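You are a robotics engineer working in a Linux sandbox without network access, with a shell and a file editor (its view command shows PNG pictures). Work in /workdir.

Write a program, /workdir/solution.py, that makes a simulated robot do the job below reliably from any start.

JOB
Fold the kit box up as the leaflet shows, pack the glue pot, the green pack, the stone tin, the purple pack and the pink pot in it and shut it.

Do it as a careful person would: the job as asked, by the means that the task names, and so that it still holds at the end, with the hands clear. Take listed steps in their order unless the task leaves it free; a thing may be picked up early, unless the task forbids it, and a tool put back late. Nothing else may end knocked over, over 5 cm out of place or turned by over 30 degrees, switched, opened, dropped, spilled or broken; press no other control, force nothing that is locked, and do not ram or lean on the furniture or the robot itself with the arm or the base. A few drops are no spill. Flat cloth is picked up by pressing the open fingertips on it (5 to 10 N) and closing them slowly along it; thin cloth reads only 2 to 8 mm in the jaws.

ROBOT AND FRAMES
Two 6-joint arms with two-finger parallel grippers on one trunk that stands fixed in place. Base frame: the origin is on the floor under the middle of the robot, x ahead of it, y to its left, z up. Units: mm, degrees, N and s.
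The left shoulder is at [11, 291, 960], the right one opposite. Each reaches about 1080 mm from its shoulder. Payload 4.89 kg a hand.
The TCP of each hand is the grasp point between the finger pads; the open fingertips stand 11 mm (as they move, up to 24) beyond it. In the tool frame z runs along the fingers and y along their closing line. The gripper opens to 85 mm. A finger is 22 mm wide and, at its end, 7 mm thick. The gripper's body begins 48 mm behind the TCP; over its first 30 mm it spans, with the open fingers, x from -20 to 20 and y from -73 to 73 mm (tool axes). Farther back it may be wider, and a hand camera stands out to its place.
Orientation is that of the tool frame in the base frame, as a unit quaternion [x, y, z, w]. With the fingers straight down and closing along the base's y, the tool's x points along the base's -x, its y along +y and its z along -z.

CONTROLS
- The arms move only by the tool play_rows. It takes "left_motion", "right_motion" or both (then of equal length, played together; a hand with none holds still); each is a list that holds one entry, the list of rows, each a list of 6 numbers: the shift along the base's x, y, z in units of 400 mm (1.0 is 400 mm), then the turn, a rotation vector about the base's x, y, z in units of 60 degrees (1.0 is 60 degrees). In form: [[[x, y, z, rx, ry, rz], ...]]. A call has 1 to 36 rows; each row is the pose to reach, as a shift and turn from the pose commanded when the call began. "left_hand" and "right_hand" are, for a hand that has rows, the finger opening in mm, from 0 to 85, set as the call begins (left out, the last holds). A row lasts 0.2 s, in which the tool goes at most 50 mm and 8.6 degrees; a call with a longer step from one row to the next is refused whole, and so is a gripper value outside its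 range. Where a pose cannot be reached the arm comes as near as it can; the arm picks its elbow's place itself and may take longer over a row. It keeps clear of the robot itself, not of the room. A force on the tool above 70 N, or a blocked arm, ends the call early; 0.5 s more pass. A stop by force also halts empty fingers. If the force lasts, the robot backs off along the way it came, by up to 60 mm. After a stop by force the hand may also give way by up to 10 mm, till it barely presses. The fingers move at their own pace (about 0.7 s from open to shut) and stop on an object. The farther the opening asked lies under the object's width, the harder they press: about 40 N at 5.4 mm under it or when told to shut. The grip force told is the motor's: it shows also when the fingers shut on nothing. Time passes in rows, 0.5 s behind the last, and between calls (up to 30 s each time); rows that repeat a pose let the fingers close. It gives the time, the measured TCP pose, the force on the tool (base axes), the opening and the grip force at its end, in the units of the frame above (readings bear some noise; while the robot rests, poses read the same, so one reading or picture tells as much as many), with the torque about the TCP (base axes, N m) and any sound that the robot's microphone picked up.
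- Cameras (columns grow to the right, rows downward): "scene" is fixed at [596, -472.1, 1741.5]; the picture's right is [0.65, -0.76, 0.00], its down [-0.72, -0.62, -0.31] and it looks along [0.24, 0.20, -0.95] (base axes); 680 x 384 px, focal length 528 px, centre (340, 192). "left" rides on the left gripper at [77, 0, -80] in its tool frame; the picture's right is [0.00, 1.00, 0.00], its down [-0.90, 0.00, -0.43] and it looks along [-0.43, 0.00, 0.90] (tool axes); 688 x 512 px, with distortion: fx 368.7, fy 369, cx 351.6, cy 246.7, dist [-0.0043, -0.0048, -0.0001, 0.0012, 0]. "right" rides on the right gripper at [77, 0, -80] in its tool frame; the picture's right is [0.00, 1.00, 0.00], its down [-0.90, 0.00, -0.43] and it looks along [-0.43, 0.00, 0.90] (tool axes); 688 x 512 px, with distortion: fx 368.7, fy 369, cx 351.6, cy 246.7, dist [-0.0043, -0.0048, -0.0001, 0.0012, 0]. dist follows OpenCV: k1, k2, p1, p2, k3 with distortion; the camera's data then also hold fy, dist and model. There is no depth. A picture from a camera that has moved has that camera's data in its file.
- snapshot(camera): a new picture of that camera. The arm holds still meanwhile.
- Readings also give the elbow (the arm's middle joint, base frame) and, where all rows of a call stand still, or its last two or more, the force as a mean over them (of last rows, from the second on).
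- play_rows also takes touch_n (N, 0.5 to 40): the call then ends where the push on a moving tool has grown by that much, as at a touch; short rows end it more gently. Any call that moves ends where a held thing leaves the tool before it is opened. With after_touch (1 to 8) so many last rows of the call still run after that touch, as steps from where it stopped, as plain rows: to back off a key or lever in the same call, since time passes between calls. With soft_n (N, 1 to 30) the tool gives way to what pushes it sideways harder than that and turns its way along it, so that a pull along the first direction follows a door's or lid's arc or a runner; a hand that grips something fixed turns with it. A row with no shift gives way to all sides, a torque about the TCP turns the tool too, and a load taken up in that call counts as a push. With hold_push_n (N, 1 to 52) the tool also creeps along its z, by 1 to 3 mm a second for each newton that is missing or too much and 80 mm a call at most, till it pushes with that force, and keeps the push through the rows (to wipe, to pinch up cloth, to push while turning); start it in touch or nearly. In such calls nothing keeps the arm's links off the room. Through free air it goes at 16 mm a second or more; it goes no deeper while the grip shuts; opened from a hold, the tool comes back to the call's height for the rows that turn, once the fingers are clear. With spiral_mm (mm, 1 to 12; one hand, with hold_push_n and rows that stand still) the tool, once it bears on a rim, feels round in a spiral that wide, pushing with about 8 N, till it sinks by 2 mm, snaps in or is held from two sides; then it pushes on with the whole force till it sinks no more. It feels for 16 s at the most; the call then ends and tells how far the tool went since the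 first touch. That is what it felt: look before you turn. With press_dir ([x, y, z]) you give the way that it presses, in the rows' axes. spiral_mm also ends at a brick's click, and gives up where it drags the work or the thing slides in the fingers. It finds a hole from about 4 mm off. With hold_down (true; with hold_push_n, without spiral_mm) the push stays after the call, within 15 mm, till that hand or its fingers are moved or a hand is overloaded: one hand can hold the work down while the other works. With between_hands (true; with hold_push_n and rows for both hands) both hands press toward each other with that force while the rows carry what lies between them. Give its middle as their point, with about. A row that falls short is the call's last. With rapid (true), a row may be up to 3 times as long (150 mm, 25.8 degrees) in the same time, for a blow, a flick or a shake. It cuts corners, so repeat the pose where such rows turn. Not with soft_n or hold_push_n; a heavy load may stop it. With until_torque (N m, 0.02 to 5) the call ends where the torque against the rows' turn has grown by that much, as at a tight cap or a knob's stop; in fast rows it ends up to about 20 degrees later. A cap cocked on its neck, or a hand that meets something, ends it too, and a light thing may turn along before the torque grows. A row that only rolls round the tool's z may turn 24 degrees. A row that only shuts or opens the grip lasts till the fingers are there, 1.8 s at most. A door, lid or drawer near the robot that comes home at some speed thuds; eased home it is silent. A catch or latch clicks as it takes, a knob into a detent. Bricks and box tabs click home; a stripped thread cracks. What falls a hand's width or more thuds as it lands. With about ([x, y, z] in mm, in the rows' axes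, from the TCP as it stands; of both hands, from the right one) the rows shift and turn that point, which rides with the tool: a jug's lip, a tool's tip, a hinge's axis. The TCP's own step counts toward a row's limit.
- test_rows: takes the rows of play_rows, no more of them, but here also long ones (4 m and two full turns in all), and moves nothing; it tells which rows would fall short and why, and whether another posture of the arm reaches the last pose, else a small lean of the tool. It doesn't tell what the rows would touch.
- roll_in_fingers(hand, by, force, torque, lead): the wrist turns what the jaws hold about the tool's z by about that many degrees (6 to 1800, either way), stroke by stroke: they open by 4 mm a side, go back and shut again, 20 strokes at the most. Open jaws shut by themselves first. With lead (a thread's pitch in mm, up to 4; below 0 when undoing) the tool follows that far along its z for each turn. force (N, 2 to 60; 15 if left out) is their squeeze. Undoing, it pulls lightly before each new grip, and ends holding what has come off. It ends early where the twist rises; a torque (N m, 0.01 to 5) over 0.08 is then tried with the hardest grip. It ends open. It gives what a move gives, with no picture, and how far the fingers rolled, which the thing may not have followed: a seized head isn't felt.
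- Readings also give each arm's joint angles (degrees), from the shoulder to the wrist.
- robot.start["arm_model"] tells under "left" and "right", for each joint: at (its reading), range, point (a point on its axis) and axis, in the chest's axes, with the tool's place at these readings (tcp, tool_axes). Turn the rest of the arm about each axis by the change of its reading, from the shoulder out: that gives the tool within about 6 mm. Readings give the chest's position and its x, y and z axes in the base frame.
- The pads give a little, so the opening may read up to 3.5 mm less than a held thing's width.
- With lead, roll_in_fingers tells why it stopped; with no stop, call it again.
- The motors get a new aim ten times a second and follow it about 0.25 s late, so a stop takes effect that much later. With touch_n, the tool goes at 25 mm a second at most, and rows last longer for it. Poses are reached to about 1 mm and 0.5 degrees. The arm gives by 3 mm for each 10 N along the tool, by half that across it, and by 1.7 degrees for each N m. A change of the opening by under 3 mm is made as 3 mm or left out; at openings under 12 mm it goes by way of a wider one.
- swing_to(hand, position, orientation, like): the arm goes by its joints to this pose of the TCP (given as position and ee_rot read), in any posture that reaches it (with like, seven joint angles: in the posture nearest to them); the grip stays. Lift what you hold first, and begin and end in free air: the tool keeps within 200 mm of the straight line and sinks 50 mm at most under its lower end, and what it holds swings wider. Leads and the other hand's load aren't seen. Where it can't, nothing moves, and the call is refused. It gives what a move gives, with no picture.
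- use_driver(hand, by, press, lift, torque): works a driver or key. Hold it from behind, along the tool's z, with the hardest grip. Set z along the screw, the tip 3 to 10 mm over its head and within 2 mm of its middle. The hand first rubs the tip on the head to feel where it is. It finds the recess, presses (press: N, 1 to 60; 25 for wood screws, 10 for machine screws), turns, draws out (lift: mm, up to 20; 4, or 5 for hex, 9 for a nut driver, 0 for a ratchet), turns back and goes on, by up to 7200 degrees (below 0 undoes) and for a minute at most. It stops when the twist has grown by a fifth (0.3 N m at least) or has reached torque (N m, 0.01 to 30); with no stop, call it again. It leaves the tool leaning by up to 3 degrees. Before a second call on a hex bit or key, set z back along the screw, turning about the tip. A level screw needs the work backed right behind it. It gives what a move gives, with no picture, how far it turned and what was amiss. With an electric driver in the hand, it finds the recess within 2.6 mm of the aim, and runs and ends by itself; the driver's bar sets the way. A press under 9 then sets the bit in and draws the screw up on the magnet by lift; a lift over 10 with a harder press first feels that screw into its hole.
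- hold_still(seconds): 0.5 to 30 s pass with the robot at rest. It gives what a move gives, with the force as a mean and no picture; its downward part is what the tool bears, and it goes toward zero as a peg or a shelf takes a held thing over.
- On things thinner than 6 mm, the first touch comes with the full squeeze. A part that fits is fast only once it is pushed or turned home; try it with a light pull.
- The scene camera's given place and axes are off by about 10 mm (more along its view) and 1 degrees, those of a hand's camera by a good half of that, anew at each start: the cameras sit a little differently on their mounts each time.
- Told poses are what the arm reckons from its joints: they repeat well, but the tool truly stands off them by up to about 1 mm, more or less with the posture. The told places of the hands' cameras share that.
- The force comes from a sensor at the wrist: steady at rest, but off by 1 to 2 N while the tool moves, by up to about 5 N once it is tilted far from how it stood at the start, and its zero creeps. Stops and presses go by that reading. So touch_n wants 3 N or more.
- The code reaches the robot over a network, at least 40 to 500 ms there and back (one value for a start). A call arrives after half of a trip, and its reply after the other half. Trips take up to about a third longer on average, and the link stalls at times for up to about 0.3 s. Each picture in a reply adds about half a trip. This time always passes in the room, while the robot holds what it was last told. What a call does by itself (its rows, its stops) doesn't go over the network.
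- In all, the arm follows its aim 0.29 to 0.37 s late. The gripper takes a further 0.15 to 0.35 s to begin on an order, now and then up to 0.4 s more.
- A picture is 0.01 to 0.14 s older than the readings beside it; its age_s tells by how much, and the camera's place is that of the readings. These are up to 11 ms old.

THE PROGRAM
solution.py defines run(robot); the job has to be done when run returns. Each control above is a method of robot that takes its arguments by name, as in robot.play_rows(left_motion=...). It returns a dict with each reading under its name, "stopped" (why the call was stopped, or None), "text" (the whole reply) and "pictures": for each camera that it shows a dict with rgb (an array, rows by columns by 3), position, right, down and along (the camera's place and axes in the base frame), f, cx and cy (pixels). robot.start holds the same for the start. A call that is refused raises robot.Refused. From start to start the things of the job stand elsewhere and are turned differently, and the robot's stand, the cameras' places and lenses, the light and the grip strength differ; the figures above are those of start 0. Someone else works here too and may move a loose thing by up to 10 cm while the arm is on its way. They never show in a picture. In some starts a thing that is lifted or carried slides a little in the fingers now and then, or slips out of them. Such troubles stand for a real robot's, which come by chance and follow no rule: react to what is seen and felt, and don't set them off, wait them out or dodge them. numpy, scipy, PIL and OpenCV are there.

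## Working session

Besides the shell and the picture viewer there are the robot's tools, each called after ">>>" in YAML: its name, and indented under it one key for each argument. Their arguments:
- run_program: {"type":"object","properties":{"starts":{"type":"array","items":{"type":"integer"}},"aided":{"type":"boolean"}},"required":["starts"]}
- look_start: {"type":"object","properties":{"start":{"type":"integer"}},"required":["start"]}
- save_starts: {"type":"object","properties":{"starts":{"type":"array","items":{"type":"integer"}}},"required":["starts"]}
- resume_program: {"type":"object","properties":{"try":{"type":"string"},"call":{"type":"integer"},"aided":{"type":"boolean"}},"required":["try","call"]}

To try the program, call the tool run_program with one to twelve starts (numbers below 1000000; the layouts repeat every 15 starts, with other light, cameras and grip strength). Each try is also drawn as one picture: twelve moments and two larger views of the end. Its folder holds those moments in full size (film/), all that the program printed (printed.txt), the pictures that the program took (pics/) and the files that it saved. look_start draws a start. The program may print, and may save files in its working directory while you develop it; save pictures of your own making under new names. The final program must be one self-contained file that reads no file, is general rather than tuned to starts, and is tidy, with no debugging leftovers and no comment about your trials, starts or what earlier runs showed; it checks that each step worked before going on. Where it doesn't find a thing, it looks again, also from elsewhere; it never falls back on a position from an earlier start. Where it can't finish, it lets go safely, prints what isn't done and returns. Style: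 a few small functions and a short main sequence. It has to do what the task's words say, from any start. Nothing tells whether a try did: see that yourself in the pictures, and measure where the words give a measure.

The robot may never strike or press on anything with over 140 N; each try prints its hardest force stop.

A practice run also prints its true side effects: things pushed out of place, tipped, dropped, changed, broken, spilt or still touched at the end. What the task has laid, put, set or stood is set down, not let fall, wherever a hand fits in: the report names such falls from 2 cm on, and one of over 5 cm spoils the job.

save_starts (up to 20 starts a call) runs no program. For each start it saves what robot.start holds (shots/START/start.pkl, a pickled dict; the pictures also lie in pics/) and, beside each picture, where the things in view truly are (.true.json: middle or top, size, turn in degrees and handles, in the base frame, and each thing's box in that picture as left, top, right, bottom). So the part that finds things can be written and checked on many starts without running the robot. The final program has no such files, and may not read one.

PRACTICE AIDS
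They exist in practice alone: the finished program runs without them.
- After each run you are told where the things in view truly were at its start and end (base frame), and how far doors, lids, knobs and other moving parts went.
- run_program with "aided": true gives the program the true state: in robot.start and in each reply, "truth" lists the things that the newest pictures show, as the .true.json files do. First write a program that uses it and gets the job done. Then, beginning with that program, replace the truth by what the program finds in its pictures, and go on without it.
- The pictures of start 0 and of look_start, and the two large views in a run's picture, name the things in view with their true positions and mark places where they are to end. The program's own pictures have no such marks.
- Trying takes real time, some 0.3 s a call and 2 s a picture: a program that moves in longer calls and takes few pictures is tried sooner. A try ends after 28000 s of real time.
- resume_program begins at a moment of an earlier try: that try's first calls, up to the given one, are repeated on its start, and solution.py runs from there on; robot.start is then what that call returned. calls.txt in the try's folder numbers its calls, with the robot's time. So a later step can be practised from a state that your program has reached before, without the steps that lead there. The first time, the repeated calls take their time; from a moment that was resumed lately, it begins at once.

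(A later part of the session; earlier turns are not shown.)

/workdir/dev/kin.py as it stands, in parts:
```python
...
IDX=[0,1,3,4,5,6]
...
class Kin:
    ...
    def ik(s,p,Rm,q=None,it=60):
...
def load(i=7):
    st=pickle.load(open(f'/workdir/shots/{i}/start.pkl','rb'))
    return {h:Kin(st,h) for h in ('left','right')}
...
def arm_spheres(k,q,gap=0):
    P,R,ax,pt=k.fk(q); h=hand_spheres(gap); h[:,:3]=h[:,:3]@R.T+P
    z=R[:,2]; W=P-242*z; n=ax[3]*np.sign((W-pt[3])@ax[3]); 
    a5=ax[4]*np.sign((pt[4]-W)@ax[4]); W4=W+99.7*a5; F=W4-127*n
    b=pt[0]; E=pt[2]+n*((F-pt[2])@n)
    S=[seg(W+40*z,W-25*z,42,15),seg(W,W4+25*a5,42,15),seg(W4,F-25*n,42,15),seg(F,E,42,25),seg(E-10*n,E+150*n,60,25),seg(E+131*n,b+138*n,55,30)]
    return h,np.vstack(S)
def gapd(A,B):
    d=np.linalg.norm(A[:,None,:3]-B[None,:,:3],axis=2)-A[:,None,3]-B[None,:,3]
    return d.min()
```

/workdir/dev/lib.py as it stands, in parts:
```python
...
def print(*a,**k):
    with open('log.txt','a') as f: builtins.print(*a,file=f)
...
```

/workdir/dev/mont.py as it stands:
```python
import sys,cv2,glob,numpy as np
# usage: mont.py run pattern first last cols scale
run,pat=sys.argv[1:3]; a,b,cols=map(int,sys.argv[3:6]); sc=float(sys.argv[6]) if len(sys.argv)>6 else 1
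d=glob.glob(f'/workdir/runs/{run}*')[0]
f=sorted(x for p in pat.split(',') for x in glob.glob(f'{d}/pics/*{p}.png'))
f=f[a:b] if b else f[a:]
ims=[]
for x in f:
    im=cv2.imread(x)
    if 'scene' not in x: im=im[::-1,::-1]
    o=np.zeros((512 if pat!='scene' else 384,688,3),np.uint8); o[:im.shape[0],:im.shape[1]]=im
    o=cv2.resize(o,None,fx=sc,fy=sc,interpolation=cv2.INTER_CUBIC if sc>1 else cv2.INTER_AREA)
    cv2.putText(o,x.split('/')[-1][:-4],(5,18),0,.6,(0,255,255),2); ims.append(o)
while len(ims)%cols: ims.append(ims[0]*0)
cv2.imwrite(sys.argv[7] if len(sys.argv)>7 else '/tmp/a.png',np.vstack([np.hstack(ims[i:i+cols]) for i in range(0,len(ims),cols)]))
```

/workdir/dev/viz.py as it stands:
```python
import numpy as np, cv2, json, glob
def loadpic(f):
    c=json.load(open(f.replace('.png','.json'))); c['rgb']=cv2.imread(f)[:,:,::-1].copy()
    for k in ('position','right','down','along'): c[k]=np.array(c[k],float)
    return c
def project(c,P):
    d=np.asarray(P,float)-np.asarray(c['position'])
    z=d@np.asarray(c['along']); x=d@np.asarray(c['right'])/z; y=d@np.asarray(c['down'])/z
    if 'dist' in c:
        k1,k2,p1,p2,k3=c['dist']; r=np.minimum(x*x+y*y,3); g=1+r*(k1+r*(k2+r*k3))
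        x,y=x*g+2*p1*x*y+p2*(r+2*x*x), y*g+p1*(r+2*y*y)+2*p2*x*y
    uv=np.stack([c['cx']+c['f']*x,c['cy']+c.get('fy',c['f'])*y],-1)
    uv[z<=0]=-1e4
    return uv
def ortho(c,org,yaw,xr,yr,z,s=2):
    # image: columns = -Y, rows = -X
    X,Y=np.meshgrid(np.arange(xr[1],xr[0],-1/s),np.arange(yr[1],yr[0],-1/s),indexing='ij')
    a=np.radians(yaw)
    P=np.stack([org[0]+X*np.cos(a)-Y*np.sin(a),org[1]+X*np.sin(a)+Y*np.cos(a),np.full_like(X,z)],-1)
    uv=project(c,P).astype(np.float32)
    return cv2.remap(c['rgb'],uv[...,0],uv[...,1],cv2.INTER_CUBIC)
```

```bash
cd /workdir
cat > dev/spy.py <<'E'
"""dev wrapper: logs calls, clearances and truth"""
import numpy as np, builtins, json, pickle
from kin import *
SH={'right side':'RS','left side':'LS','right front ear':'RF','left front ear':'LF','right back ear':'RB','left back ear':'LB','front wall':'FW','wall top':'WT','inner wall':'IW','back wall':'BW','lid':'LID','lid flap':'FL','right lid wing':'RW','left lid wing':'LW'}
def log(*a):
    with open('log.txt','a') as f: builtins.print(*a,file=f)
def f1(v): return '['+' '.join(f'{x:.1f}' for x in v)+']'
class Spy:
    def __init__(s,robot,check=True):
        s.r=robot; s.start=robot.start; s.Refused=robot.Refused; s.last=robot.start; s.truth={}; s.now={}; s.n=0; s.K=load(7); s.check=check; s.shown=''
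        s.upd(robot.start)
    def upd(s,r):
        s.now={t['name']:t for t in r.get('truth') or []}; s.truth.update(s.now)
    def ang(s,k): return s.truth['kit box '+{v:k for k,v in SH.items()}[k]]['now']
    def state(s):
        b=s.now.get('kit box')
        return ' '.join(f"{v}={s.now['kit box '+k]['now']:.0f}" for k,v in SH.items() if 'kit box '+k in s.now and abs(s.now['kit box '+k]['now'])>1.5)+(f" @{b['centre'][0]:.0f},{b['centre'][1]:.0f},{b['centre'][2]:.0f},{b['yaw']%360-180:.0f},t{b['tilt']}" if b else '')
    def clear(s,kw):
        l=s.last; out=[]; n=max(len(kw.get(h+'_motion',[[]])[0]) for h in ('left','right'))
        q={h:np.array(l[h+'_joint angles'])[IDX] for h in s.K}; m=[999,999,999]
        for i in sorted(set(list(range(2,n,3))+[n-1])):
            S={}
            for h in s.K:
                if h+'_motion' in kw:
                    row=np.array(kw[h+'_motion'][0][i]); p=np.array(l[h+'_position'])+row[:3]*400; R=Rot.from_rotvec(row[3:]*60,degrees=True)*Rot.from_quat(l[h+'_ee_rot'])
                    q[h],e=s.K[h].ik(p,R.as_matrix(),q[h],25)
                    if e>2: out.append(f'IK!{h}{e:.0f}')
                S[h]=arm_spheres(s.K[h],q[h],kw.get(h+'_hand',l[h+'_finger_gap']))
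            a,b=np.vstack(S['left']),np.vstack(S['right'])
            m[0]=min(m[0],gapd(a,b)); m[1]=min(m[1],(b[:,1]-b[:,3]).min()+590)
        if m[0]<25: out.append(f'ARMS{m[0]:.0f}')
        if m[1]<25: out.append(f'WALL{m[1]:.0f}')
        return ' '.join(sorted(set(out)))
    def __getattr__(s,name):
        def call(**kw):
            c=s.clear(kw) if name=='play_rows' and s.check else ''
            r=getattr(s.r,name)(**kw); s.upd(r); s.n+=1
            if 'time' in r:
                s.last=r
                odd=[f'{k}: {v}'[:140] for k,v in r.items() if not k.startswith('stopped') and not any(k.endswith(e) for e in ('position','ee_rot','force','torque','gap','angles','elbow','axes','text','time','truth','pictures',' of'))]
                hs=[h for h in ('left','right') if h+'_motion' in kw] or ['left','right']
                st=s.state(); 
                log(f"{s.n} {r['time']:.0f}s",*[f"{h[0].upper()}{f1(r[h+'_position'])} F{f1(r[h+'_force'])} g{r[h+'_finger_gap']:.0f}" for h in hs],(r['stopped'] or '')[:60],*odd,c,'|',st if st!=s.shown else ''); s.shown=st
            return r
        return call
E
cat > dev/main.py <<'E'
import cv2
import numpy as np
from scipy.spatial.transform import Rotation as Rot

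HANDS = ("left", "right")
TIP = 23.6          # shut fingertips beyond the TCP
HALF = 11.0         # half of a finger's width
SET = 0.6           # share of a fold that a crease keeps
SET_TIME = 7.0


def turn(axis, degrees):
    return Rot.from_euler(axis, degrees, degrees=True)


def attitude(heading, lean=0.0, roll=0.0):
    """Fingers down, their tips swung by `lean` toward `heading`; at roll 0 the camera trails."""
    return turn("z", heading) * turn("y", -lean) * turn("z", roll) * Rot.from_quat([0, 1, 0, 0])


def tip_depth(gap):
    return 10.5 + np.sqrt(57.15 ** 2 - (gap / 2 - 5.5) ** 2) - 43.55


def unit(degrees):
    return np.array([np.cos(np.radians(degrees)), np.sin(np.radians(degrees)), 0.0])


UP = np.array([0.0, 0.0, 1.0])


class Frame:
    def __init__(self, x, y, z, yaw):
        self.origin, self.yaw, self.rot = np.array([x, y, z], float), yaw, turn("z", yaw)

    def point(self, local):
        return self.origin + self.rot.apply(local)

    def pose(self, local, rot, offset=(0, 0, TIP)):
        rot = self.rot * rot
        return self.point(local) - rot.apply(offset), rot


class Arms:
    def __init__(self, robot):
        self.robot, self.state = robot, robot.start
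        self.aim = {hand: self.pose(hand) for hand in HANDS}

    def pose(self, hand):
        return np.array(self.state[hand + "_position"], float), Rot.from_quat(self.state[hand + "_ee_rot"])

    def force(self, hand):
        return np.array(self.state[hand + "_force"], float)

    def gap(self, hand):
        return self.state[hand + "_finger_gap"]

    def move(self, hand, *poses, step=40.0, gap=None, rest=0):
        path = [self.aim[hand]]
        for place, rot in poses:
            start, start_rot = path[-1]
            swing = (rot * start_rot.inv()).as_rotvec()
            count = int(max(np.linalg.norm(place - start) / step, np.linalg.norm(swing) / 0.135)) + 1
            path += [(start + (place - start) * k, Rot.from_rotvec(swing * k) * start_rot)
                     for k in np.arange(1, count + 1) / count]
        path = path[1:] + path[-1:] * rest
        for first in range(0, len(path), 36):
            part = path[first:first + 36]
            start, start_rot = self.aim[hand]
            rows = [[*((place - start) / 400).tolist(), *((rot * start_rot.inv()).as_rotvec(degrees=True) / 60).tolist()]
                    for place, rot in part]
            order = {hand + "_motion": [rows]}
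            if gap is not None and first == 0:
                order[hand + "_hand"] = float(gap)
            self.state = self.robot.play_rows(**order)
            self.aim[hand] = part[-1]
            if self.state["stopped"] or any("out of reach" in key for key in self.state):
                self.aim = {each: self.pose(each) for each in HANDS}
                raise RuntimeError("stopped")

    def shift(self, hand, by, **how):
        place, rot = self.aim[hand]
        self.move(hand, (place + by, rot), **how)

    def grip(self, hand, gap):
        self.move(hand, gap=gap, rest=5)

    def wait(self, seconds):
        self.state = self.robot.hold_still(seconds=seconds)

    def travel(self, hand, pose, height, gap=None):
        """Rise to `height`, cross over and stop above the pose."""
        place, rot = self.aim[hand]
        self.move(hand, (np.array([*place[:2], max(place[2], height)]), rot),
                  (np.array([*pose[0][:2], max(pose[0][2], height)]), pose[1]), gap=gap)


class Job:
    def __init__(self, robot):
        self.arms = Arms(robot)
        self.box = None

    def look(self):
        pass

    def reach(self, hand, pose, gap=0, above=15.0, height=100):
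        self.arms.travel(hand, pose, self.box.origin[2] + height, gap)
        self.arms.move(hand, (pose[0] + UP * above, pose[1]))

    def hold(self, hand, spot, rot, depth=16.0, gap=0):
        lean = np.abs(rot.apply([1, 0, 0])[2])
        pose = self.box.pose([*spot, 2 + HALF * lean], rot, (0, 0, tip_depth(gap)))
        self.reach(hand, pose, gap)
        self.arms.move(hand, pose, step=6)
        back = pose[0] - (60, 420 if hand == "left" else -420, pose[0][2])
        self.arms.shift(hand, -depth * (UP + 0.3 * back / np.linalg.norm(back)), step=4, rest=2)

    def park(self, hand):
        place, rot = self.arms.pose(hand)
        self.arms.move(hand, (place + UP * 5, rot), step=6)
        home = (np.array([560, 110 if hand == "left" else -380, self.box.origin[2] + 200.0]), attitude(0))
        self.arms.travel(hand, home, self.box.origin[2] + 130)

    def slide_box(self, hand, x, y):
        rot = attitude(0)
        self.hold(hand, (0, 0), rot, depth=8, gap=70)
        place, rot = self.arms.aim[hand]
        back = turn("z", -self.box.yaw)
        goal = np.array([x, y, self.box.origin[2]])
        self.arms.move(hand, (place + goal - self.box.origin, back * rot), step=6)
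        self.arms.shift(hand, UP * 20, step=5)

    def pry(self, hand, hinge, out, length, rot, press=4.0):
        """Catch the edge of a flap that lies on the table and lift it by friction."""
        lead = (-HALF * np.sign(rot.apply([1, 0, 0]) @ out), 0, TIP)

        def at(radius, angle):
            c, s, _ = unit(angle)
            return self.box.pose(hinge + out * radius * c + UP * (radius * s - 0.6), rot, lead)

        self.reach(hand, at(length + 5, 0))
        self.arms.move(hand, at(length + 5, 0), step=5, rest=1)
        self.arms.move(hand, at(length - press, 0), step=3, rest=2)
        self.arms.move(hand, *[at(length - press - min(1, a / 10), a) for a in (3, 6, 10, 14, 19, 24, 30, 35)], rest=10)
        self.arms.move(hand, at(length + 12, 20), step=8)

    def crease(self, hand, hinge, out, length, rot, angle, start=10, slide=0):
        lead = (-HALF * np.sign(rot.apply([1, 0, 0]) @ out), 0, TIP)

        def at(a):
            c, s, _ = unit(a)
            radius = length - 10
            u, z = (length * c + s, length * s - 10) if a < 90 else (radius * c + s, 1 + radius * s - c)
            return self.box.pose(hinge + out * u + UP * z, rot, lead)

        self.reach(hand, self.box.pose(hinge + out * (length + 8) + UP * 20, rot, lead), height=40)
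        self.arms.move(hand, self.box.pose(hinge + out * (length + 5) + UP * max(0, length * np.sin(np.radians(start)) - 10) - UP * 10 * (start == 0), rot, lead), step=8)
        self.arms.move(hand, *[at(a) for a in np.linspace(start, angle, 24)])
        self.arms.wait(SET_TIME)
        self.arms.move(hand, *[at(a) for a in np.linspace(angle, angle * SET - 25, 8)])

    def fold_ear(self, hand, sx, sy, rot, angle):
        corner = np.array([86 * sx, 77.5 * sy, 22])
        axes = rot.as_matrix()

        def at(a, radius=42):
            c, s, _ = unit(a)
            along, push = np.array([-sx * s, sy * c, 0]), np.array([-sx * c, -sy * s, 0])
            x, y = np.abs(push @ axes[:, :2])
            return self.box.pose(corner + along * radius - push * (1 + max(11 * x + 6.5 * y, 7.5 * x + 13 * y)), rot)

        self.reach(hand, at(-18), above=45)
        self.arms.move(hand, at(-18), step=12)
        self.arms.move(hand, *[at(a) for a in np.linspace(-12, angle, 24)])
        self.arms.wait(SET_TIME)
        self.arms.move(hand, *[at(a) for a in np.linspace(angle, angle * SET - 15, 8)])
        self.arms.shift(hand, UP * 50, step=15)

    def sides(self):
        self.hold("left", (0, 30), attitude(-90, 28))
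        self.look()
        rot = attitude(0)
        self.crease("right", np.array([-86, -30, 0]), unit(180), 52, rot, 142, start=0)
        self.pry("right", np.array([86, 20, 0]), unit(0), 52, rot)
        self.look()
        self.crease("right", np.array([86, -40, 0]), unit(0), 52, rot, 142, start=15)
        self.look()
        for sx in (1, -1):
            self.fold_ear("right", sx, -1, attitude(0), 145)
        self.park("left")
        self.look()

    def front_ears(self):
        self.hold("right", (0, -35), attitude(90, 25))
        self.look()
        for sx in (1, -1):
            self.fold_ear("left", sx, 1, attitude(-90, 8), 145)
        self.look()
E
cat > dev/aid.py <<'E'
import numpy as np, main
from spy import *
def truth_look(self):
    r=self.arms.robot; r.snapshot(camera='scene')
    b=r.truth['kit box']; c=np.array(b['centre'][:2]); yaw=b['yaw']%360-180
    P=[(0,0)];Q=[c]
    for n,l,flat in (('front wall',(0,80.5),None),('back wall',(0,-80),None),('left side',(86,0),None),('right side',(-86,0),None),('lid',(0,-133),'back wall'),('lid flap',(0,-285),'lid')):
        t=r.now.get('kit box '+n)
        if t and abs(t['pivot'][2]-741)<2: P.append(l);Q.append(t['pivot'][:2])
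    P=np.array(P)@[1,1j]; Q=np.array(Q)@[1,1j]
    if len(P)>2: yaw=np.degrees(np.angle(np.sum((Q-Q.mean())*np.conj(P-P.mean()))))
    o=Q.mean()-P.mean()*np.exp(1j*np.radians(yaw))
    self.box=main.Frame(o.real,o.imag,740,yaw); log('look',f1([o.real,o.imag,yaw]),r.state())
E
cat > solution.py <<'E'
import sys; sys.path.insert(0,'/workdir/dev')
import main, aid
from spy import *
main.Job.look=aid.truth_look
def run(robot):
    j=main.Job(Spy(robot)); j.look()
    j.slide_box('right',697,-210); j.park('right'); j.look()
    j.sides(); j.front_ears()
E
```

```text
(no output)
```

>>> run_program:
  starts: [7]
  aided: true

```text
start 7: the program crashed; ended at 12 s after 7 calls; force stops 0; side effects: none; picture: runs/014_start7/film.png
truly, at the start (base frame, mm): kit box middle [762.0, -203.0, 741.0], turned 178.0 degrees; glue pot middle [957.0, -94.0, 756.0], turned -161.0 degrees; kit box inside top [762.0, -204.0, 742.0], turned 178.0 degrees; green pack middle [986.0, -201.0, 750.0], turned -113.0 degrees; stone tin middle [951.0, -314.0, 750.0], turned 17.0 degrees; purple pack middle [934.0, -426.0, 751.0], turned 91.0 degrees; pink pot middle [998.0, -401.0, 753.0], turned -7.0 degrees; kit box right back ear middle [646.0, -306.0, 741.0], turned to 0.0 degrees (shut 90.0, open 0.0); kit box right lid wing middle [652.0, -412.0, 741.0], turned to 0.0 degrees (shut 90.0, open 0.0); kit box right side middle [649.0, -199.0, 741.0], turned to -0.0 degrees (shut 90.0, open 0.0); kit box right front ear middle [653.0, -92.0, 741.0], turned to -0.0 degrees (shut 90.0, open 0.0); brown tray middle [730.0, 153.0, 751.0], turned -90.0 degrees; kit box inner wall middle [767.0, -38.0, 741.0], turned to -0.0 degrees (shut 90.0, open 0.0); kit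 box wall top middle [766.0, -67.0, 741.0], turned to -0.0 degrees (shut 90.0, open 0.0); kit box lid middle [755.0, -412.0, 741.0], turned to 0.0 degrees (shut 90.0, open 0.0); kit box back wall middle [758.0, -310.0, 741.0], turned to -0.0 degrees (shut 90.0, open 0.0)
truly, at the end (base frame, mm): kit box middle [698.0, -208.0, 741.0], turned -179.0 degrees; glue pot middle [957.0, -94.0, 756.0], turned -161.0 degrees; kit box inside top [698.0, -210.0, 742.0], turned -179.0 degrees; green pack middle [986.0, -201.0, 750.0], turned -113.0 degrees; stone tin middle [951.0, -314.0, 750.0], turned 17.0 degrees; purple pack middle [934.0, -426.0, 751.0], turned 91.0 degrees; pink pot middle [998.0, -401.0, 753.0], turned -7.0 degrees; kit box back wall middle [700.0, -315.0, 741.0], turned to 0.0 degrees (shut 90.0, open 0.0); kit box right side middle [585.0, -211.0, 741.0], turned to 0.1 degrees (shut 90.0, open 0.0); kit box front wall middle [695.0, -101.0, 741.0], turned to 0.1 degrees (shut 90.0, open 0.0); kit box left side middle [811.0, -206.0, 741.0], turned to 0.0 degrees (shut 90.0, open 0.0); kit box wall top middle [695.0, -72.0, 741.0], turned to 0.0 degrees (shut 90.0, open 0.0); kit box right back ear middle [588.0, -317.0, 741.0], turned to 0.0 degrees (shut 90.0, open 0.0); kit box right front ear middle [583.0, -104.0, 741.0], turned to 0.1 degrees (shut 90.0, open 0.0); kit box left back ear middle [813.0, -312.0, 741.0], turned to 0.0 degrees (shut 90.0, open 0.0); kit box left front ear middle [808.0, -99.0, 741.0], turned to 0.1 degrees (shut 90.0, open 0.0)
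truly, parts that move: kit box right back ear turns from 90 (shut) to 0 (open) degrees: 0 at the start, 0 to 0 on the way, 0 at the end; kit box right lid wing turns from 90 (shut) to 0 (open) degrees: 0 at the start, 0 to 0 on the way, 0 at the end; kit box right side turns from 90 (shut) to 0 (open) degrees: -0 at the start, -0 to 0.1 on the way, 0.1 at the end; kit box right front ear turns from 90 (shut) to 0 (open) degrees: -0 at the start, -0 to 0.1 on the way, 0.1 at the end; kit box inner wall turns from 90 (shut) to 0 (open) degrees: -0 at the start, -0 to -0 on the way, -0 at the end; kit box wall top turns from 90 (shut) to 0 (open) degrees: -0 at the start, -0 to -0 on the way, 0 at the end; kit box lid turns from 90 (shut) to 0 (open) degrees: 0 at the start, 0 to 0 on the way, 0 at the end; kit box back wall turns from 90 (shut) to 0 (open) degrees: -0 at the start, -0 to -0 on the way, 0 at the end
Traceback (most recent call last):
  File "solution.py", line 7, in run
    j.slide_box('right',697,-210); j.park('right'); j.look()
    ~~~~~~~~~~~^^^^^^^^^^^^^^^^^^
  File "/workdir/dev/main.py", line 131, in slide_box
    self.arms.shift(hand, UP * 20, step=5)
    ~~~~~~~~~~~~~~~^^^^^^^^^^^^^^^^^^^^^^^
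  File "/workdir/dev/main.py", line 83, in shift
    self.move(hand, (place + by, rot), **how)
    ~~~~~~~~~^^^^^^^^^^^^^^^^^^^^^^^^^^^^^^^^
  File "/workdir/dev/main.py", line 79, in move
    raise RuntimeError("stopped")
RuntimeError: stopped
```

```bash
cd /workdir; cut -c1-170 runs/014*/log.txt
```

```text
look [761.9 -203.1 -2.1]  @762,-203,741,-2,t0
2 3s R[761.4 -202.8 839.8] F[0.3 0.2 0.0] g70   |  @762,-203,741,-2,t0
3 4s R[762.2 -202.9 772.7] F[0.6 -0.3 -0.6] g70   | 
4 6s R[762.1 -203.1 758.0] F[0.1 0.1 1.1] g70   | 
5 7s R[761.7 -203.4 757.2] F[1.6 0.3 14.3] g71   | 
6 10s R[697.0 -210.6 756.1] F[3.7 0.3 12.0] g71   |  @699,-208,741,1,t0
7 12s R[695.1 -210.9 764.8] F[0.6 -0.4 -0.2] g69 stopped in row 4 (right hand): the held thing left the tool;  |  @698,-208,741,1,t0
```

```bash
cd /workdir && ls && cat dev/main.py && cat solution.py && cat dev/spy.py && cat dev/aid.py
```

```text
dev
pics
runs
shots
solution.py
start0
import cv2
import numpy as np
from scipy.spatial.transform import Rotation as Rot

HANDS = ("left", "right")
TIP = 23.6          # shut fingertips beyond the TCP
HALF = 11.0         # half of a finger's width
SET = 0.6           # share of a fold that a crease keeps
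SET_TIME = 7.0


def turn(axis, degrees):
    return Rot.from_euler(axis, degrees, degrees=True)


def attitude(heading, lean=0.0, roll=0.0):
    """Fingers down, their tips swung by `lean` toward `heading`; at roll 0 the camera trails."""
    return turn("z", heading) * turn("y", -lean) * turn("z", roll) * Rot.from_quat([0, 1, 0, 0])


def tip_depth(gap):
    return 10.5 + np.sqrt(57.15 ** 2 - (gap / 2 - 5.5) ** 2) - 43.55


def unit(degrees):
    return np.array([np.cos(np.radians(degrees)), np.sin(np.radians(degrees)), 0.0])


UP = np.array([0.0, 0.0, 1.0])


class Frame:
    def __init__(self, x, y, z, yaw):
        self.origin, self.yaw, self.rot = np.array([x, y, z], float), yaw, turn("z", yaw)

    def point(self, local):
        return self.origin + self.rot.apply(local)

    def pose(self, local, rot, offset=(0, 0, TIP)):
        rot = self.rot * rot
        return self.point(local) - rot.apply(offset), rot


class Arms:
    def __init__(self, robot):
        self.robot, self.state = robot, robot.start
        self.aim = {hand: self.pose(hand) for hand in HANDS}

    def pose(self, hand):
        return np.array(self.state[hand + "_position"], float), Rot.from_quat(self.state[hand + "_ee_rot"])

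    def force(self, hand):
        return np.array(self.state[hand + "_force"], float)

    def gap(self, hand):
        return self.state[hand + "_finger_gap"]

    def move(self, hand, *poses, step=40.0, gap=None, rest=0):
        path = [self.aim[hand]]
        for place, rot in poses:
            start, start_rot = path[-1]
            swing = (rot * start_rot.inv()).as_rotvec()
            count = int(max(np.linalg.norm(place - start) / step, np.linalg.norm(swing) / 0.135)) + 1
            path += [(start + (place - start) * k, Rot.from_rotvec(swing * k) * start_rot)
                     for k in np.arange(1, count + 1) / count]
        path = path[1:] + path[-1:] * rest
        for first in range(0, len(path), 36):
            part = path[first:first + 36]
            start, start_rot = self.aim[hand]
            rows = [[*((place - start) / 400).tolist(), *((rot * start_rot.inv()).as_rotvec(degrees=True) / 60).tolist()]
                    for place, rot in part]
            order = {hand + "_motion": [rows]}
            if gap is not None and first == 0:
                order[hand + "_hand"] = float(gap)
            self.state = self.robot.play_rows(**order)
            self.aim[hand] = part[-1]
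            if self.state["stopped"] or any("out of reach" in key for key in self.state):
                self.aim = {each: self.pose(each) for each in HANDS}
                raise RuntimeError("stopped")

    def shift(self, hand, by, **how):
        place, rot = self.aim[hand]
        self.move(hand, (place + by, rot), **how)

    def grip(self, hand, gap):
        self.move(hand, gap=gap, rest=5)

    def wait(self, seconds):
        self.state = self.robot.hold_still(seconds=seconds)

    def travel(self, hand, pose, height, gap=None):
        """Rise to `height`, cross over and stop above the pose."""
        place, rot = self.aim[hand]
        self.move(hand, (np.array([*place[:2], max(place[2], height)]), rot),
                  (np.array([*pose[0][:2], max(pose[0][2], height)]), pose[1]), gap=gap)


class Job:
    def __init__(self, robot):
        self.arms = Arms(robot)
        self.box = None

    def look(self):
        pass

    def reach(self, hand, pose, gap=0, above=15.0, height=100):
        self.arms.travel(hand, pose, self.box.origin[2] + height, gap)
        self.arms.move(hand, (pose[0] + UP * above, pose[1]))

    def hold(self, hand, spot, rot, depth=16.0, gap=0):
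        lean = np.abs(rot.apply([1, 0, 0])[2])
        pose = self.box.pose([*spot, 2 + HALF * lean], rot, (0, 0, tip_depth(gap)))
        self.reach(hand, pose, gap)
        self.arms.move(hand, pose, step=6)
        back = pose[0] - (60, 420 if hand == "left" else -420, pose[0][2])
        self.arms.shift(hand, -depth * (UP + 0.3 * back / np.linalg.norm(back)), step=4, rest=2)

    def park(self, hand):
        place, rot = self.arms.pose(hand)
        self.arms.move(hand, (place + UP * 5, rot), step=6)
        home = (np.array([560, 110 if hand == "left" else -380, self.box.origin[2] + 200.0]), attitude(0))
        self.arms.travel(hand, home, self.box.origin[2] + 130)

    def slide_box(self, hand, x, y):
        rot = attitude(0)
        self.hold(hand, (0, 0), rot, depth=8, gap=70)
        place, rot = self.arms.aim[hand]
        back = turn("z", -self.box.yaw)
        goal = np.array([x, y, self.box.origin[2]])
        self.arms.move(hand, (place + goal - self.box.origin, back * rot), step=6)
        self.arms.shift(hand, UP * 20, step=5)

    def pry(self, hand, hinge, out, length, rot, press=4.0):
        """Catch the edge of a flap that lies on the table and lift it by friction."""
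        lead = (-HALF * np.sign(rot.apply([1, 0, 0]) @ out), 0, TIP)

        def at(radius, angle):
            c, s, _ = unit(angle)
            return self.box.pose(hinge + out * radius * c + UP * (radius * s - 0.6), rot, lead)

        self.reach(hand, at(length + 5, 0))
        self.arms.move(hand, at(length + 5, 0), step=5, rest=1)
        self.arms.move(hand, at(length - press, 0), step=3, rest=2)
        self.arms.move(hand, *[at(length - press - min(1, a / 10), a) for a in (3, 6, 10, 14, 19, 24, 30, 35)], rest=10)
        self.arms.move(hand, at(length + 12, 20), step=8)

    def crease(self, hand, hinge, out, length, rot, angle, start=10, slide=0):
        lead = (-HALF * np.sign(rot.apply([1, 0, 0]) @ out), 0, TIP)

        def at(a):
            c, s, _ = unit(a)
            radius = length - 10
            u, z = (length * c + s, length * s - 10) if a < 90 else (radius * c + s, 1 + radius * s - c)
            return self.box.pose(hinge + out * u + UP * z, rot, lead)

        self.reach(hand, self.box.pose(hinge + out * (length + 8) + UP * 20, rot, lead), height=40)
        self.arms.move(hand, self.box.pose(hinge + out * (length + 5) + UP * max(0, length * np.sin(np.radians(start)) - 10) - UP * 10 * (start == 0), rot, lead), step=8)
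        self.arms.move(hand, *[at(a) for a in np.linspace(start, angle, 24)])
        self.arms.wait(SET_TIME)
        self.arms.move(hand, *[at(a) for a in np.linspace(angle, angle * SET - 25, 8)])

    def fold_ear(self, hand, sx, sy, rot, angle):
        corner = np.array([86 * sx, 77.5 * sy, 22])
        axes = rot.as_matrix()

        def at(a, radius=42):
            c, s, _ = unit(a)
            along, push = np.array([-sx * s, sy * c, 0]), np.array([-sx * c, -sy * s, 0])
            x, y = np.abs(push @ axes[:, :2])
            return self.box.pose(corner + along * radius - push * (1 + max(11 * x + 6.5 * y, 7.5 * x + 13 * y)), rot)

        self.reach(hand, at(-18), above=45)
        self.arms.move(hand, at(-18), step=12)
        self.arms.move(hand, *[at(a) for a in np.linspace(-12, angle, 24)])
        self.arms.wait(SET_TIME)
        self.arms.move(hand, *[at(a) for a in np.linspace(angle, angle * SET - 15, 8)])
        self.arms.shift(hand, UP * 50, step=15)

    def sides(self):
        self.hold("left", (0, 30), attitude(-90, 28))
        self.look()
        rot = attitude(0)
        self.crease("right", np.array([-86, -30, 0]), unit(180), 52, rot, 142, start=0)
        self.pry("right", np.array([86, 20, 0]), unit(0), 52, rot)
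        self.look()
        self.crease("right", np.array([86, -40, 0]), unit(0), 52, rot, 142, start=15)
        self.look()
        for sx in (1, -1):
            self.fold_ear("right", sx, -1, attitude(0), 145)
        self.park("left")
        self.look()

    def front_ears(self):
        self.hold("right", (0, -35), attitude(90, 25))
        self.look()
        for sx in (1, -1):
            self.fold_ear("left", sx, 1, attitude(-90, 8), 145)
        self.look()
import sys; sys.path.insert(0,'/workdir/dev')
import main, aid
from spy import *
main.Job.look=aid.truth_look
def run(robot):
    j=main.Job(Spy(robot)); j.look()
    j.slide_box('right',697,-210); j.park('right'); j.look()
    j.sides(); j.front_ears()
"""dev wrapper: logs calls, clearances and truth"""
import numpy as np, builtins, json, pickle
from kin import *
SH={'right side':'RS','left side':'LS','right front ear':'RF','left front ear':'LF','right back ear':'RB','left back ear':'LB','front wall':'FW','wall top':'WT','inner wall':'IW','back wall':'BW','lid':'LID','lid flap':'FL','right lid wing':'RW','left lid wing':'LW'}
def log(*a):
    with open('log.txt','a') as f: builtins.print(*a,file=f)
def f1(v): return '['+' '.join(f'{x:.1f}' for x in v)+']'
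class Spy:
    def __init__(s,robot,check=True):
        s.r=robot; s.start=robot.start; s.Refused=robot.Refused; s.last=robot.start; s.truth={}; s.now={}; s.n=0; s.K=load(7); s.check=check; s.shown=''
        s.upd(robot.start)
    def upd(s,r):
        s.now={t['name']:t for t in r.get('truth') or []}; s.truth.update(s.now)
    def ang(s,k): return s.truth['kit box '+{v:k for k,v in SH.items()}[k]]['now']
    def state(s):
        b=s.now.get('kit box')
        return ' '.join(f"{v}={s.now['kit box '+k]['now']:.0f}" for k,v in SH.items() if 'kit box '+k in s.now and abs(s.now['kit box '+k]['now'])>1.5)+(f" @{b['centre'][0]:.0f},{b['centre'][1]:.0f},{b['centre'][2]:.0f},{b['yaw']%360-180:.0f},t{b['tilt']}" if b else '')
    def clear(s,kw):
        l=s.last; out=[]; n=max(len(kw.get(h+'_motion',[[]])[0]) for h in ('left','right'))
        q={h:np.array(l[h+'_joint angles'])[IDX] for h in s.K}; m=[999,999,999]
        for i in sorted(set(list(range(2,n,3))+[n-1])):
            S={}
            for h in s.K:
                if h+'_motion' in kw:
                    row=np.array(kw[h+'_motion'][0][i]); p=np.array(l[h+'_position'])+row[:3]*400; R=Rot.from_rotvec(row[3:]*60,degrees=True)*Rot.from_quat(l[h+'_ee_rot'])
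                    q[h],e=s.K[h].ik(p,R.as_matrix(),q[h],25)
                    if e>2: out.append(f'IK!{h}{e:.0f}')
                S[h]=arm_spheres(s.K[h],q[h],kw.get(h+'_hand',l[h+'_finger_gap']))
            a,b=np.vstack(S['left']),np.vstack(S['right'])
            m[0]=min(m[0],gapd(a,b)); m[1]=min(m[1],(b[:,1]-b[:,3]).min()+590)
        if m[0]<25: out.append(f'ARMS{m[0]:.0f}')
        if m[1]<25: out.append(f'WALL{m[1]:.0f}')
        return ' '.join(sorted(set(out)))
    def __getattr__(s,name):
        def call(**kw):
            c=s.clear(kw) if name=='play_rows' and s.check else ''
            r=getattr(s.r,name)(**kw); s.upd(r); s.n+=1
            if 'time' in r:
                s.last=r
                odd=[f'{k}: {v}'[:140] for k,v in r.items() if not k.startswith('stopped') and not any(k.endswith(e) for e in ('position','ee_rot','force','torque','gap','angles','elbow','axes','text','time','truth','pictures',' of'))]
                hs=[h for h in ('left','right') if h+'_motion' in kw] or ['left','right']
                st=s.state(); 
                log(f"{s.n} {r['time']:.0f}s",*[f"{h[0].upper()}{f1(r[h+'_position'])} F{f1(r[h+'_force'])} g{r[h+'_finger_gap']:.0f}" for h in hs],(r['stopped'] or '')[:60],*odd,c,'|',st if st!=s.shown else ''); s.shown=st
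            return r
        return call
import numpy as np, main
from spy import *
def truth_look(self):
    r=self.arms.robot; r.snapshot(camera='scene')
    b=r.truth['kit box']; c=np.array(b['centre'][:2]); yaw=b['yaw']%360-180
    P=[(0,0)];Q=[c]
    for n,l,flat in (('front wall',(0,80.5),None),('back wall',(0,-80),None),('left side',(86,0),None),('right side',(-86,0),None),('lid',(0,-133),'back wall'),('lid flap',(0,-285),'lid')):
        t=r.now.get('kit box '+n)
        if t and abs(t['pivot'][2]-741)<2: P.append(l);Q.append(t['pivot'][:2])
    P=np.array(P)@[1,1j]; Q=np.array(Q)@[1,1j]
    if len(P)>2: yaw=np.degrees(np.angle(np.sum((Q-Q.mean())*np.conj(P-P.mean()))))
    o=Q.mean()-P.mean()*np.exp(1j*np.radians(yaw))
    self.box=main.Frame(o.real,o.imag,740,yaw); log('look',f1([o.real,o.imag,yaw]),r.state())
```

```bash
cd /workdir && cat dev/kin.py && cat dev/viz.py && cat dev/mont.py && cat runs/014_start7/log.txt | tail -30 && cat runs/014_start7/calls.txt
```

```text
import numpy as np, pickle
from scipy.spatial.transform import Rotation as Rot
DOWN = Rot.from_quat([0,1,0,0])
def rz(a): return Rot.from_euler('z',a,degrees=True)
def ry(a): return Rot.from_euler('y',a,degrees=True)
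def rx(a): return Rot.from_euler('x',a,degrees=True)
IDX=[0,1,3,4,5,6]
def rod(a,t):
    K=np.array([[0,-a[2],a[1]],[a[2],0,-a[0]],[-a[1],a[0],0]])
    return np.eye(3)+np.sin(t)*K+(1-np.cos(t))*K@K
class Kin:
    def __init__(s,start,h):
        m=start['arm_model'][h]; c=np.array(start['chest position'])
        s.q0=np.array(m['at'])[IDX]; s.ax=np.array(m['axis'])[IDX]; s.ax/=np.linalg.norm(s.ax,axis=1)[:,None]
        s.pt=np.array(m['point'])[IDX]+c; s.tcp=np.array(m['tcp'])+c; s.R0=np.array(m['tool_axes']).T
        s.rng=np.array(m['range'])[IDX]
    def fk(s,q):
        R=np.eye(3); t=np.zeros(3); ax=[]; pt=[]
        for i in range(6):
            ax.append(R@s.ax[i]); pt.append(R@s.pt[i]+t)
            Ri=rod(s.ax[i],np.radians(q[i]-s.q0[i]))
            t=t+R@(s.pt[i]-Ri@s.pt[i]); R=R@Ri
        return R@s.tcp+t, R@s.R0, np.array(ax), np.array(pt)
    def ik(s,p,Rm,q=None,it=60):
        q=np.array(s.q0 if q is None else q,float)
        for _ in range(it):
            P,R,ax,pt=s.fk(q)
            e=np.r_[np.array(p)-P, 300*Rot.from_matrix(Rm@R.T).as_rotvec()]
            if np.linalg.norm(e)<0.1: break
            J=np.vstack([np.cross(ax,P-pt).T,300*ax.T])
            dq=np.degrees(np.linalg.solve(J.T@J+100*np.eye(6),J.T@e))
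            dq*=min(1,15/np.abs(dq).max())
            q=np.clip(q+dq,s.rng[:,0],s.rng[:,1])
        return q,np.linalg.norm(e)
def load(i=7):
    st=pickle.load(open(f'/workdir/shots/{i}/start.pkl','rb'))
    return {h:Kin(st,h) for h in ('left','right')}
def ori(az,tilt,roll=0): return rz(az)*ry(-tilt)*rz(roll)*DOWN
def seg(a,b,r,d=12):
    a=np.array(a,float); b=np.array(b,float); n=max(2,int(np.linalg.norm(b-a)/d)+2)
    return np.c_[np.linspace(a,b,n),np.full(n,r)]
def tipz(gap):
    s=(42.5-gap/2); dy=37-s+0.0   # spring link 57 long
    return 11+np.sqrt(57.15**2-(dy)**2)-np.sqrt(57.15**2-37**2)
def hand_spheres(gap=0):
    g=gap/2; t=tipz(gap); S=[]
    for sg in (1,-1):
        for x in (-7,0,7):
            S.append(seg((x,sg*(g+3.5),t-3.5),(x,sg*(g+3.5),t-36),3.5,4))
        for x in (-3,3): S.append(seg((x,sg*(g+8),t-10),(x,sg*(g+8),t-36),5,5))
        ko=60+13*gap/85
        for x in (-7,7):
            S.append(seg((x,sg*(g+6),t-44),(x,sg*(g+25),t-50),7,6))
            S.append(seg((x,sg*(g+25),t-50),(x,sg*(ko-7),-62-20*gap/85),7,7))
        for x in (-13,13): S.append(seg((x,sg*(g+6),t-44),(x,sg*13,-80),6.5,7))
        S.append(seg((0,sg*(ko-8),-62-20*gap/85),(0,sg*30,-88),10,8))
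        S.append(seg((0,sg*22,-70),(0,sg*22,-85),20,8))
    S.append(seg((0,0,-68),(0,0,-70),20))
    S.append(seg((0,0,-112),(0,0,-200),38.5))
    for y in (-8,8): S.append(seg((81,y,-86),(85,y,-95),14)); S.append(seg((-47,y,-76),(-47,y,-92),12,8))
    S.append(seg((37,0,-110),(75,0,-92),8))
    return np.vstack(S)
def arm_spheres(k,q,gap=0):
    P,R,ax,pt=k.fk(q); h=hand_spheres(gap); h[:,:3]=h[:,:3]@R.T+P
    z=R[:,2]; W=P-242*z; n=ax[3]*np.sign((W-pt[3])@ax[3]); 
    a5=ax[4]*np.sign((pt[4]-W)@ax[4]); W4=W+99.7*a5; F=W4-127*n
    b=pt[0]; E=pt[2]+n*((F-pt[2])@n)
    S=[seg(W+40*z,W-25*z,42,15),seg(W,W4+25*a5,42,15),seg(W4,F-25*n,42,15),seg(F,E,42,25),seg(E-10*n,E+150*n,60,25),seg(E+131*n,b+138*n,55,30)]
    return h,np.vstack(S)
def gapd(A,B):
    d=np.linalg.norm(A[:,None,:3]-B[None,:,:3],axis=2)-A[:,None,3]-B[None,:,3]
    return d.min()
import numpy as np, cv2, json, glob
def loadpic(f):
    c=json.load(open(f.replace('.png','.json'))); c['rgb']=cv2.imread(f)[:,:,::-1].copy()
    for k in ('position','right','down','along'): c[k]=np.array(c[k],float)
    return c
def project(c,P):
    d=np.asarray(P,float)-np.asarray(c['position'])
    z=d@np.asarray(c['along']); x=d@np.asarray(c['right'])/z; y=d@np.asarray(c['down'])/z
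    if 'dist' in c:
        k1,k2,p1,p2,k3=c['dist']; r=np.minimum(x*x+y*y,3); g=1+r*(k1+r*(k2+r*k3))
        x,y=x*g+2*p1*x*y+p2*(r+2*x*x), y*g+p1*(r+2*y*y)+2*p2*x*y
    uv=np.stack([c['cx']+c['f']*x,c['cy']+c.get('fy',c['f'])*y],-1)
    uv[z<=0]=-1e4
    return uv
def ortho(c,org,yaw,xr,yr,z,s=2):
    # image: columns = -Y, rows = -X
    X,Y=np.meshgrid(np.arange(xr[1],xr[0],-1/s),np.arange(yr[1],yr[0],-1/s),indexing='ij')
    a=np.radians(yaw)
    P=np.stack([org[0]+X*np.cos(a)-Y*np.sin(a),org[1]+X*np.sin(a)+Y*np.cos(a),np.full_like(X,z)],-1)
    uv=project(c,P).astype(np.float32)
    return cv2.remap(c['rgb'],uv[...,0],uv[...,1],cv2.INTER_CUBIC)
import sys,cv2,glob,numpy as np
# usage: mont.py run pattern first last cols scale
run,pat=sys.argv[1:3]; a,b,cols=map(int,sys.argv[3:6]); sc=float(sys.argv[6]) if len(sys.argv)>6 else 1
d=glob.glob(f'/workdir/runs/{run}*')[0]
f=sorted(x for p in pat.split(',') for x in glob.glob(f'{d}/pics/*{p}.png'))
f=f[a:b] if b else f[a:]
ims=[]
for x in f:
    im=cv2.imread(x)
    if 'scene' not in x: im=im[::-1,::-1]
    o=np.zeros((512 if pat!='scene' else 384,688,3),np.uint8); o[:im.shape[0],:im.shape[1]]=im
    o=cv2.resize(o,None,fx=sc,fy=sc,interpolation=cv2.INTER_CUBIC if sc>1 else cv2.INTER_AREA)
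    cv2.putText(o,x.split('/')[-1][:-4],(5,18),0,.6,(0,255,255),2); ims.append(o)
while len(ims)%cols: ims.append(ims[0]*0)
cv2.imwrite(sys.argv[7] if len(sys.argv)>7 else '/tmp/a.png',np.vstack([np.hstack(ims[i:i+cols]) for i in range(0,len(ims),cols)]))
look [761.9 -203.1 -2.1]  @762,-203,741,-2,t0
2 3s R[761.4 -202.8 839.8] F[0.3 0.2 0.0] g70   |  @762,-203,741,-2,t0
3 4s R[762.2 -202.9 772.7] F[0.6 -0.3 -0.6] g70   | 
4 6s R[762.1 -203.1 758.0] F[0.1 0.1 1.1] g70   | 
5 7s R[761.7 -203.4 757.2] F[1.6 0.3 14.3] g71   | 
6 10s R[697.0 -210.6 756.1] F[3.7 0.3 12.0] g71   |  @699,-208,741,1,t0
7 12s R[695.1 -210.9 764.8] F[0.6 -0.4 -0.2] g69 stopped in row 4 (right hand): the held thing left the tool;  |  @698,-208,741,1,t0
1 0.1 s snapshot
2 3.4 s play_rows
3 4.5 s play_rows
4 5.7 s play_rows
5 7.4 s play_rows
6 10.3 s play_rows
7 11.5 s play_rows
```

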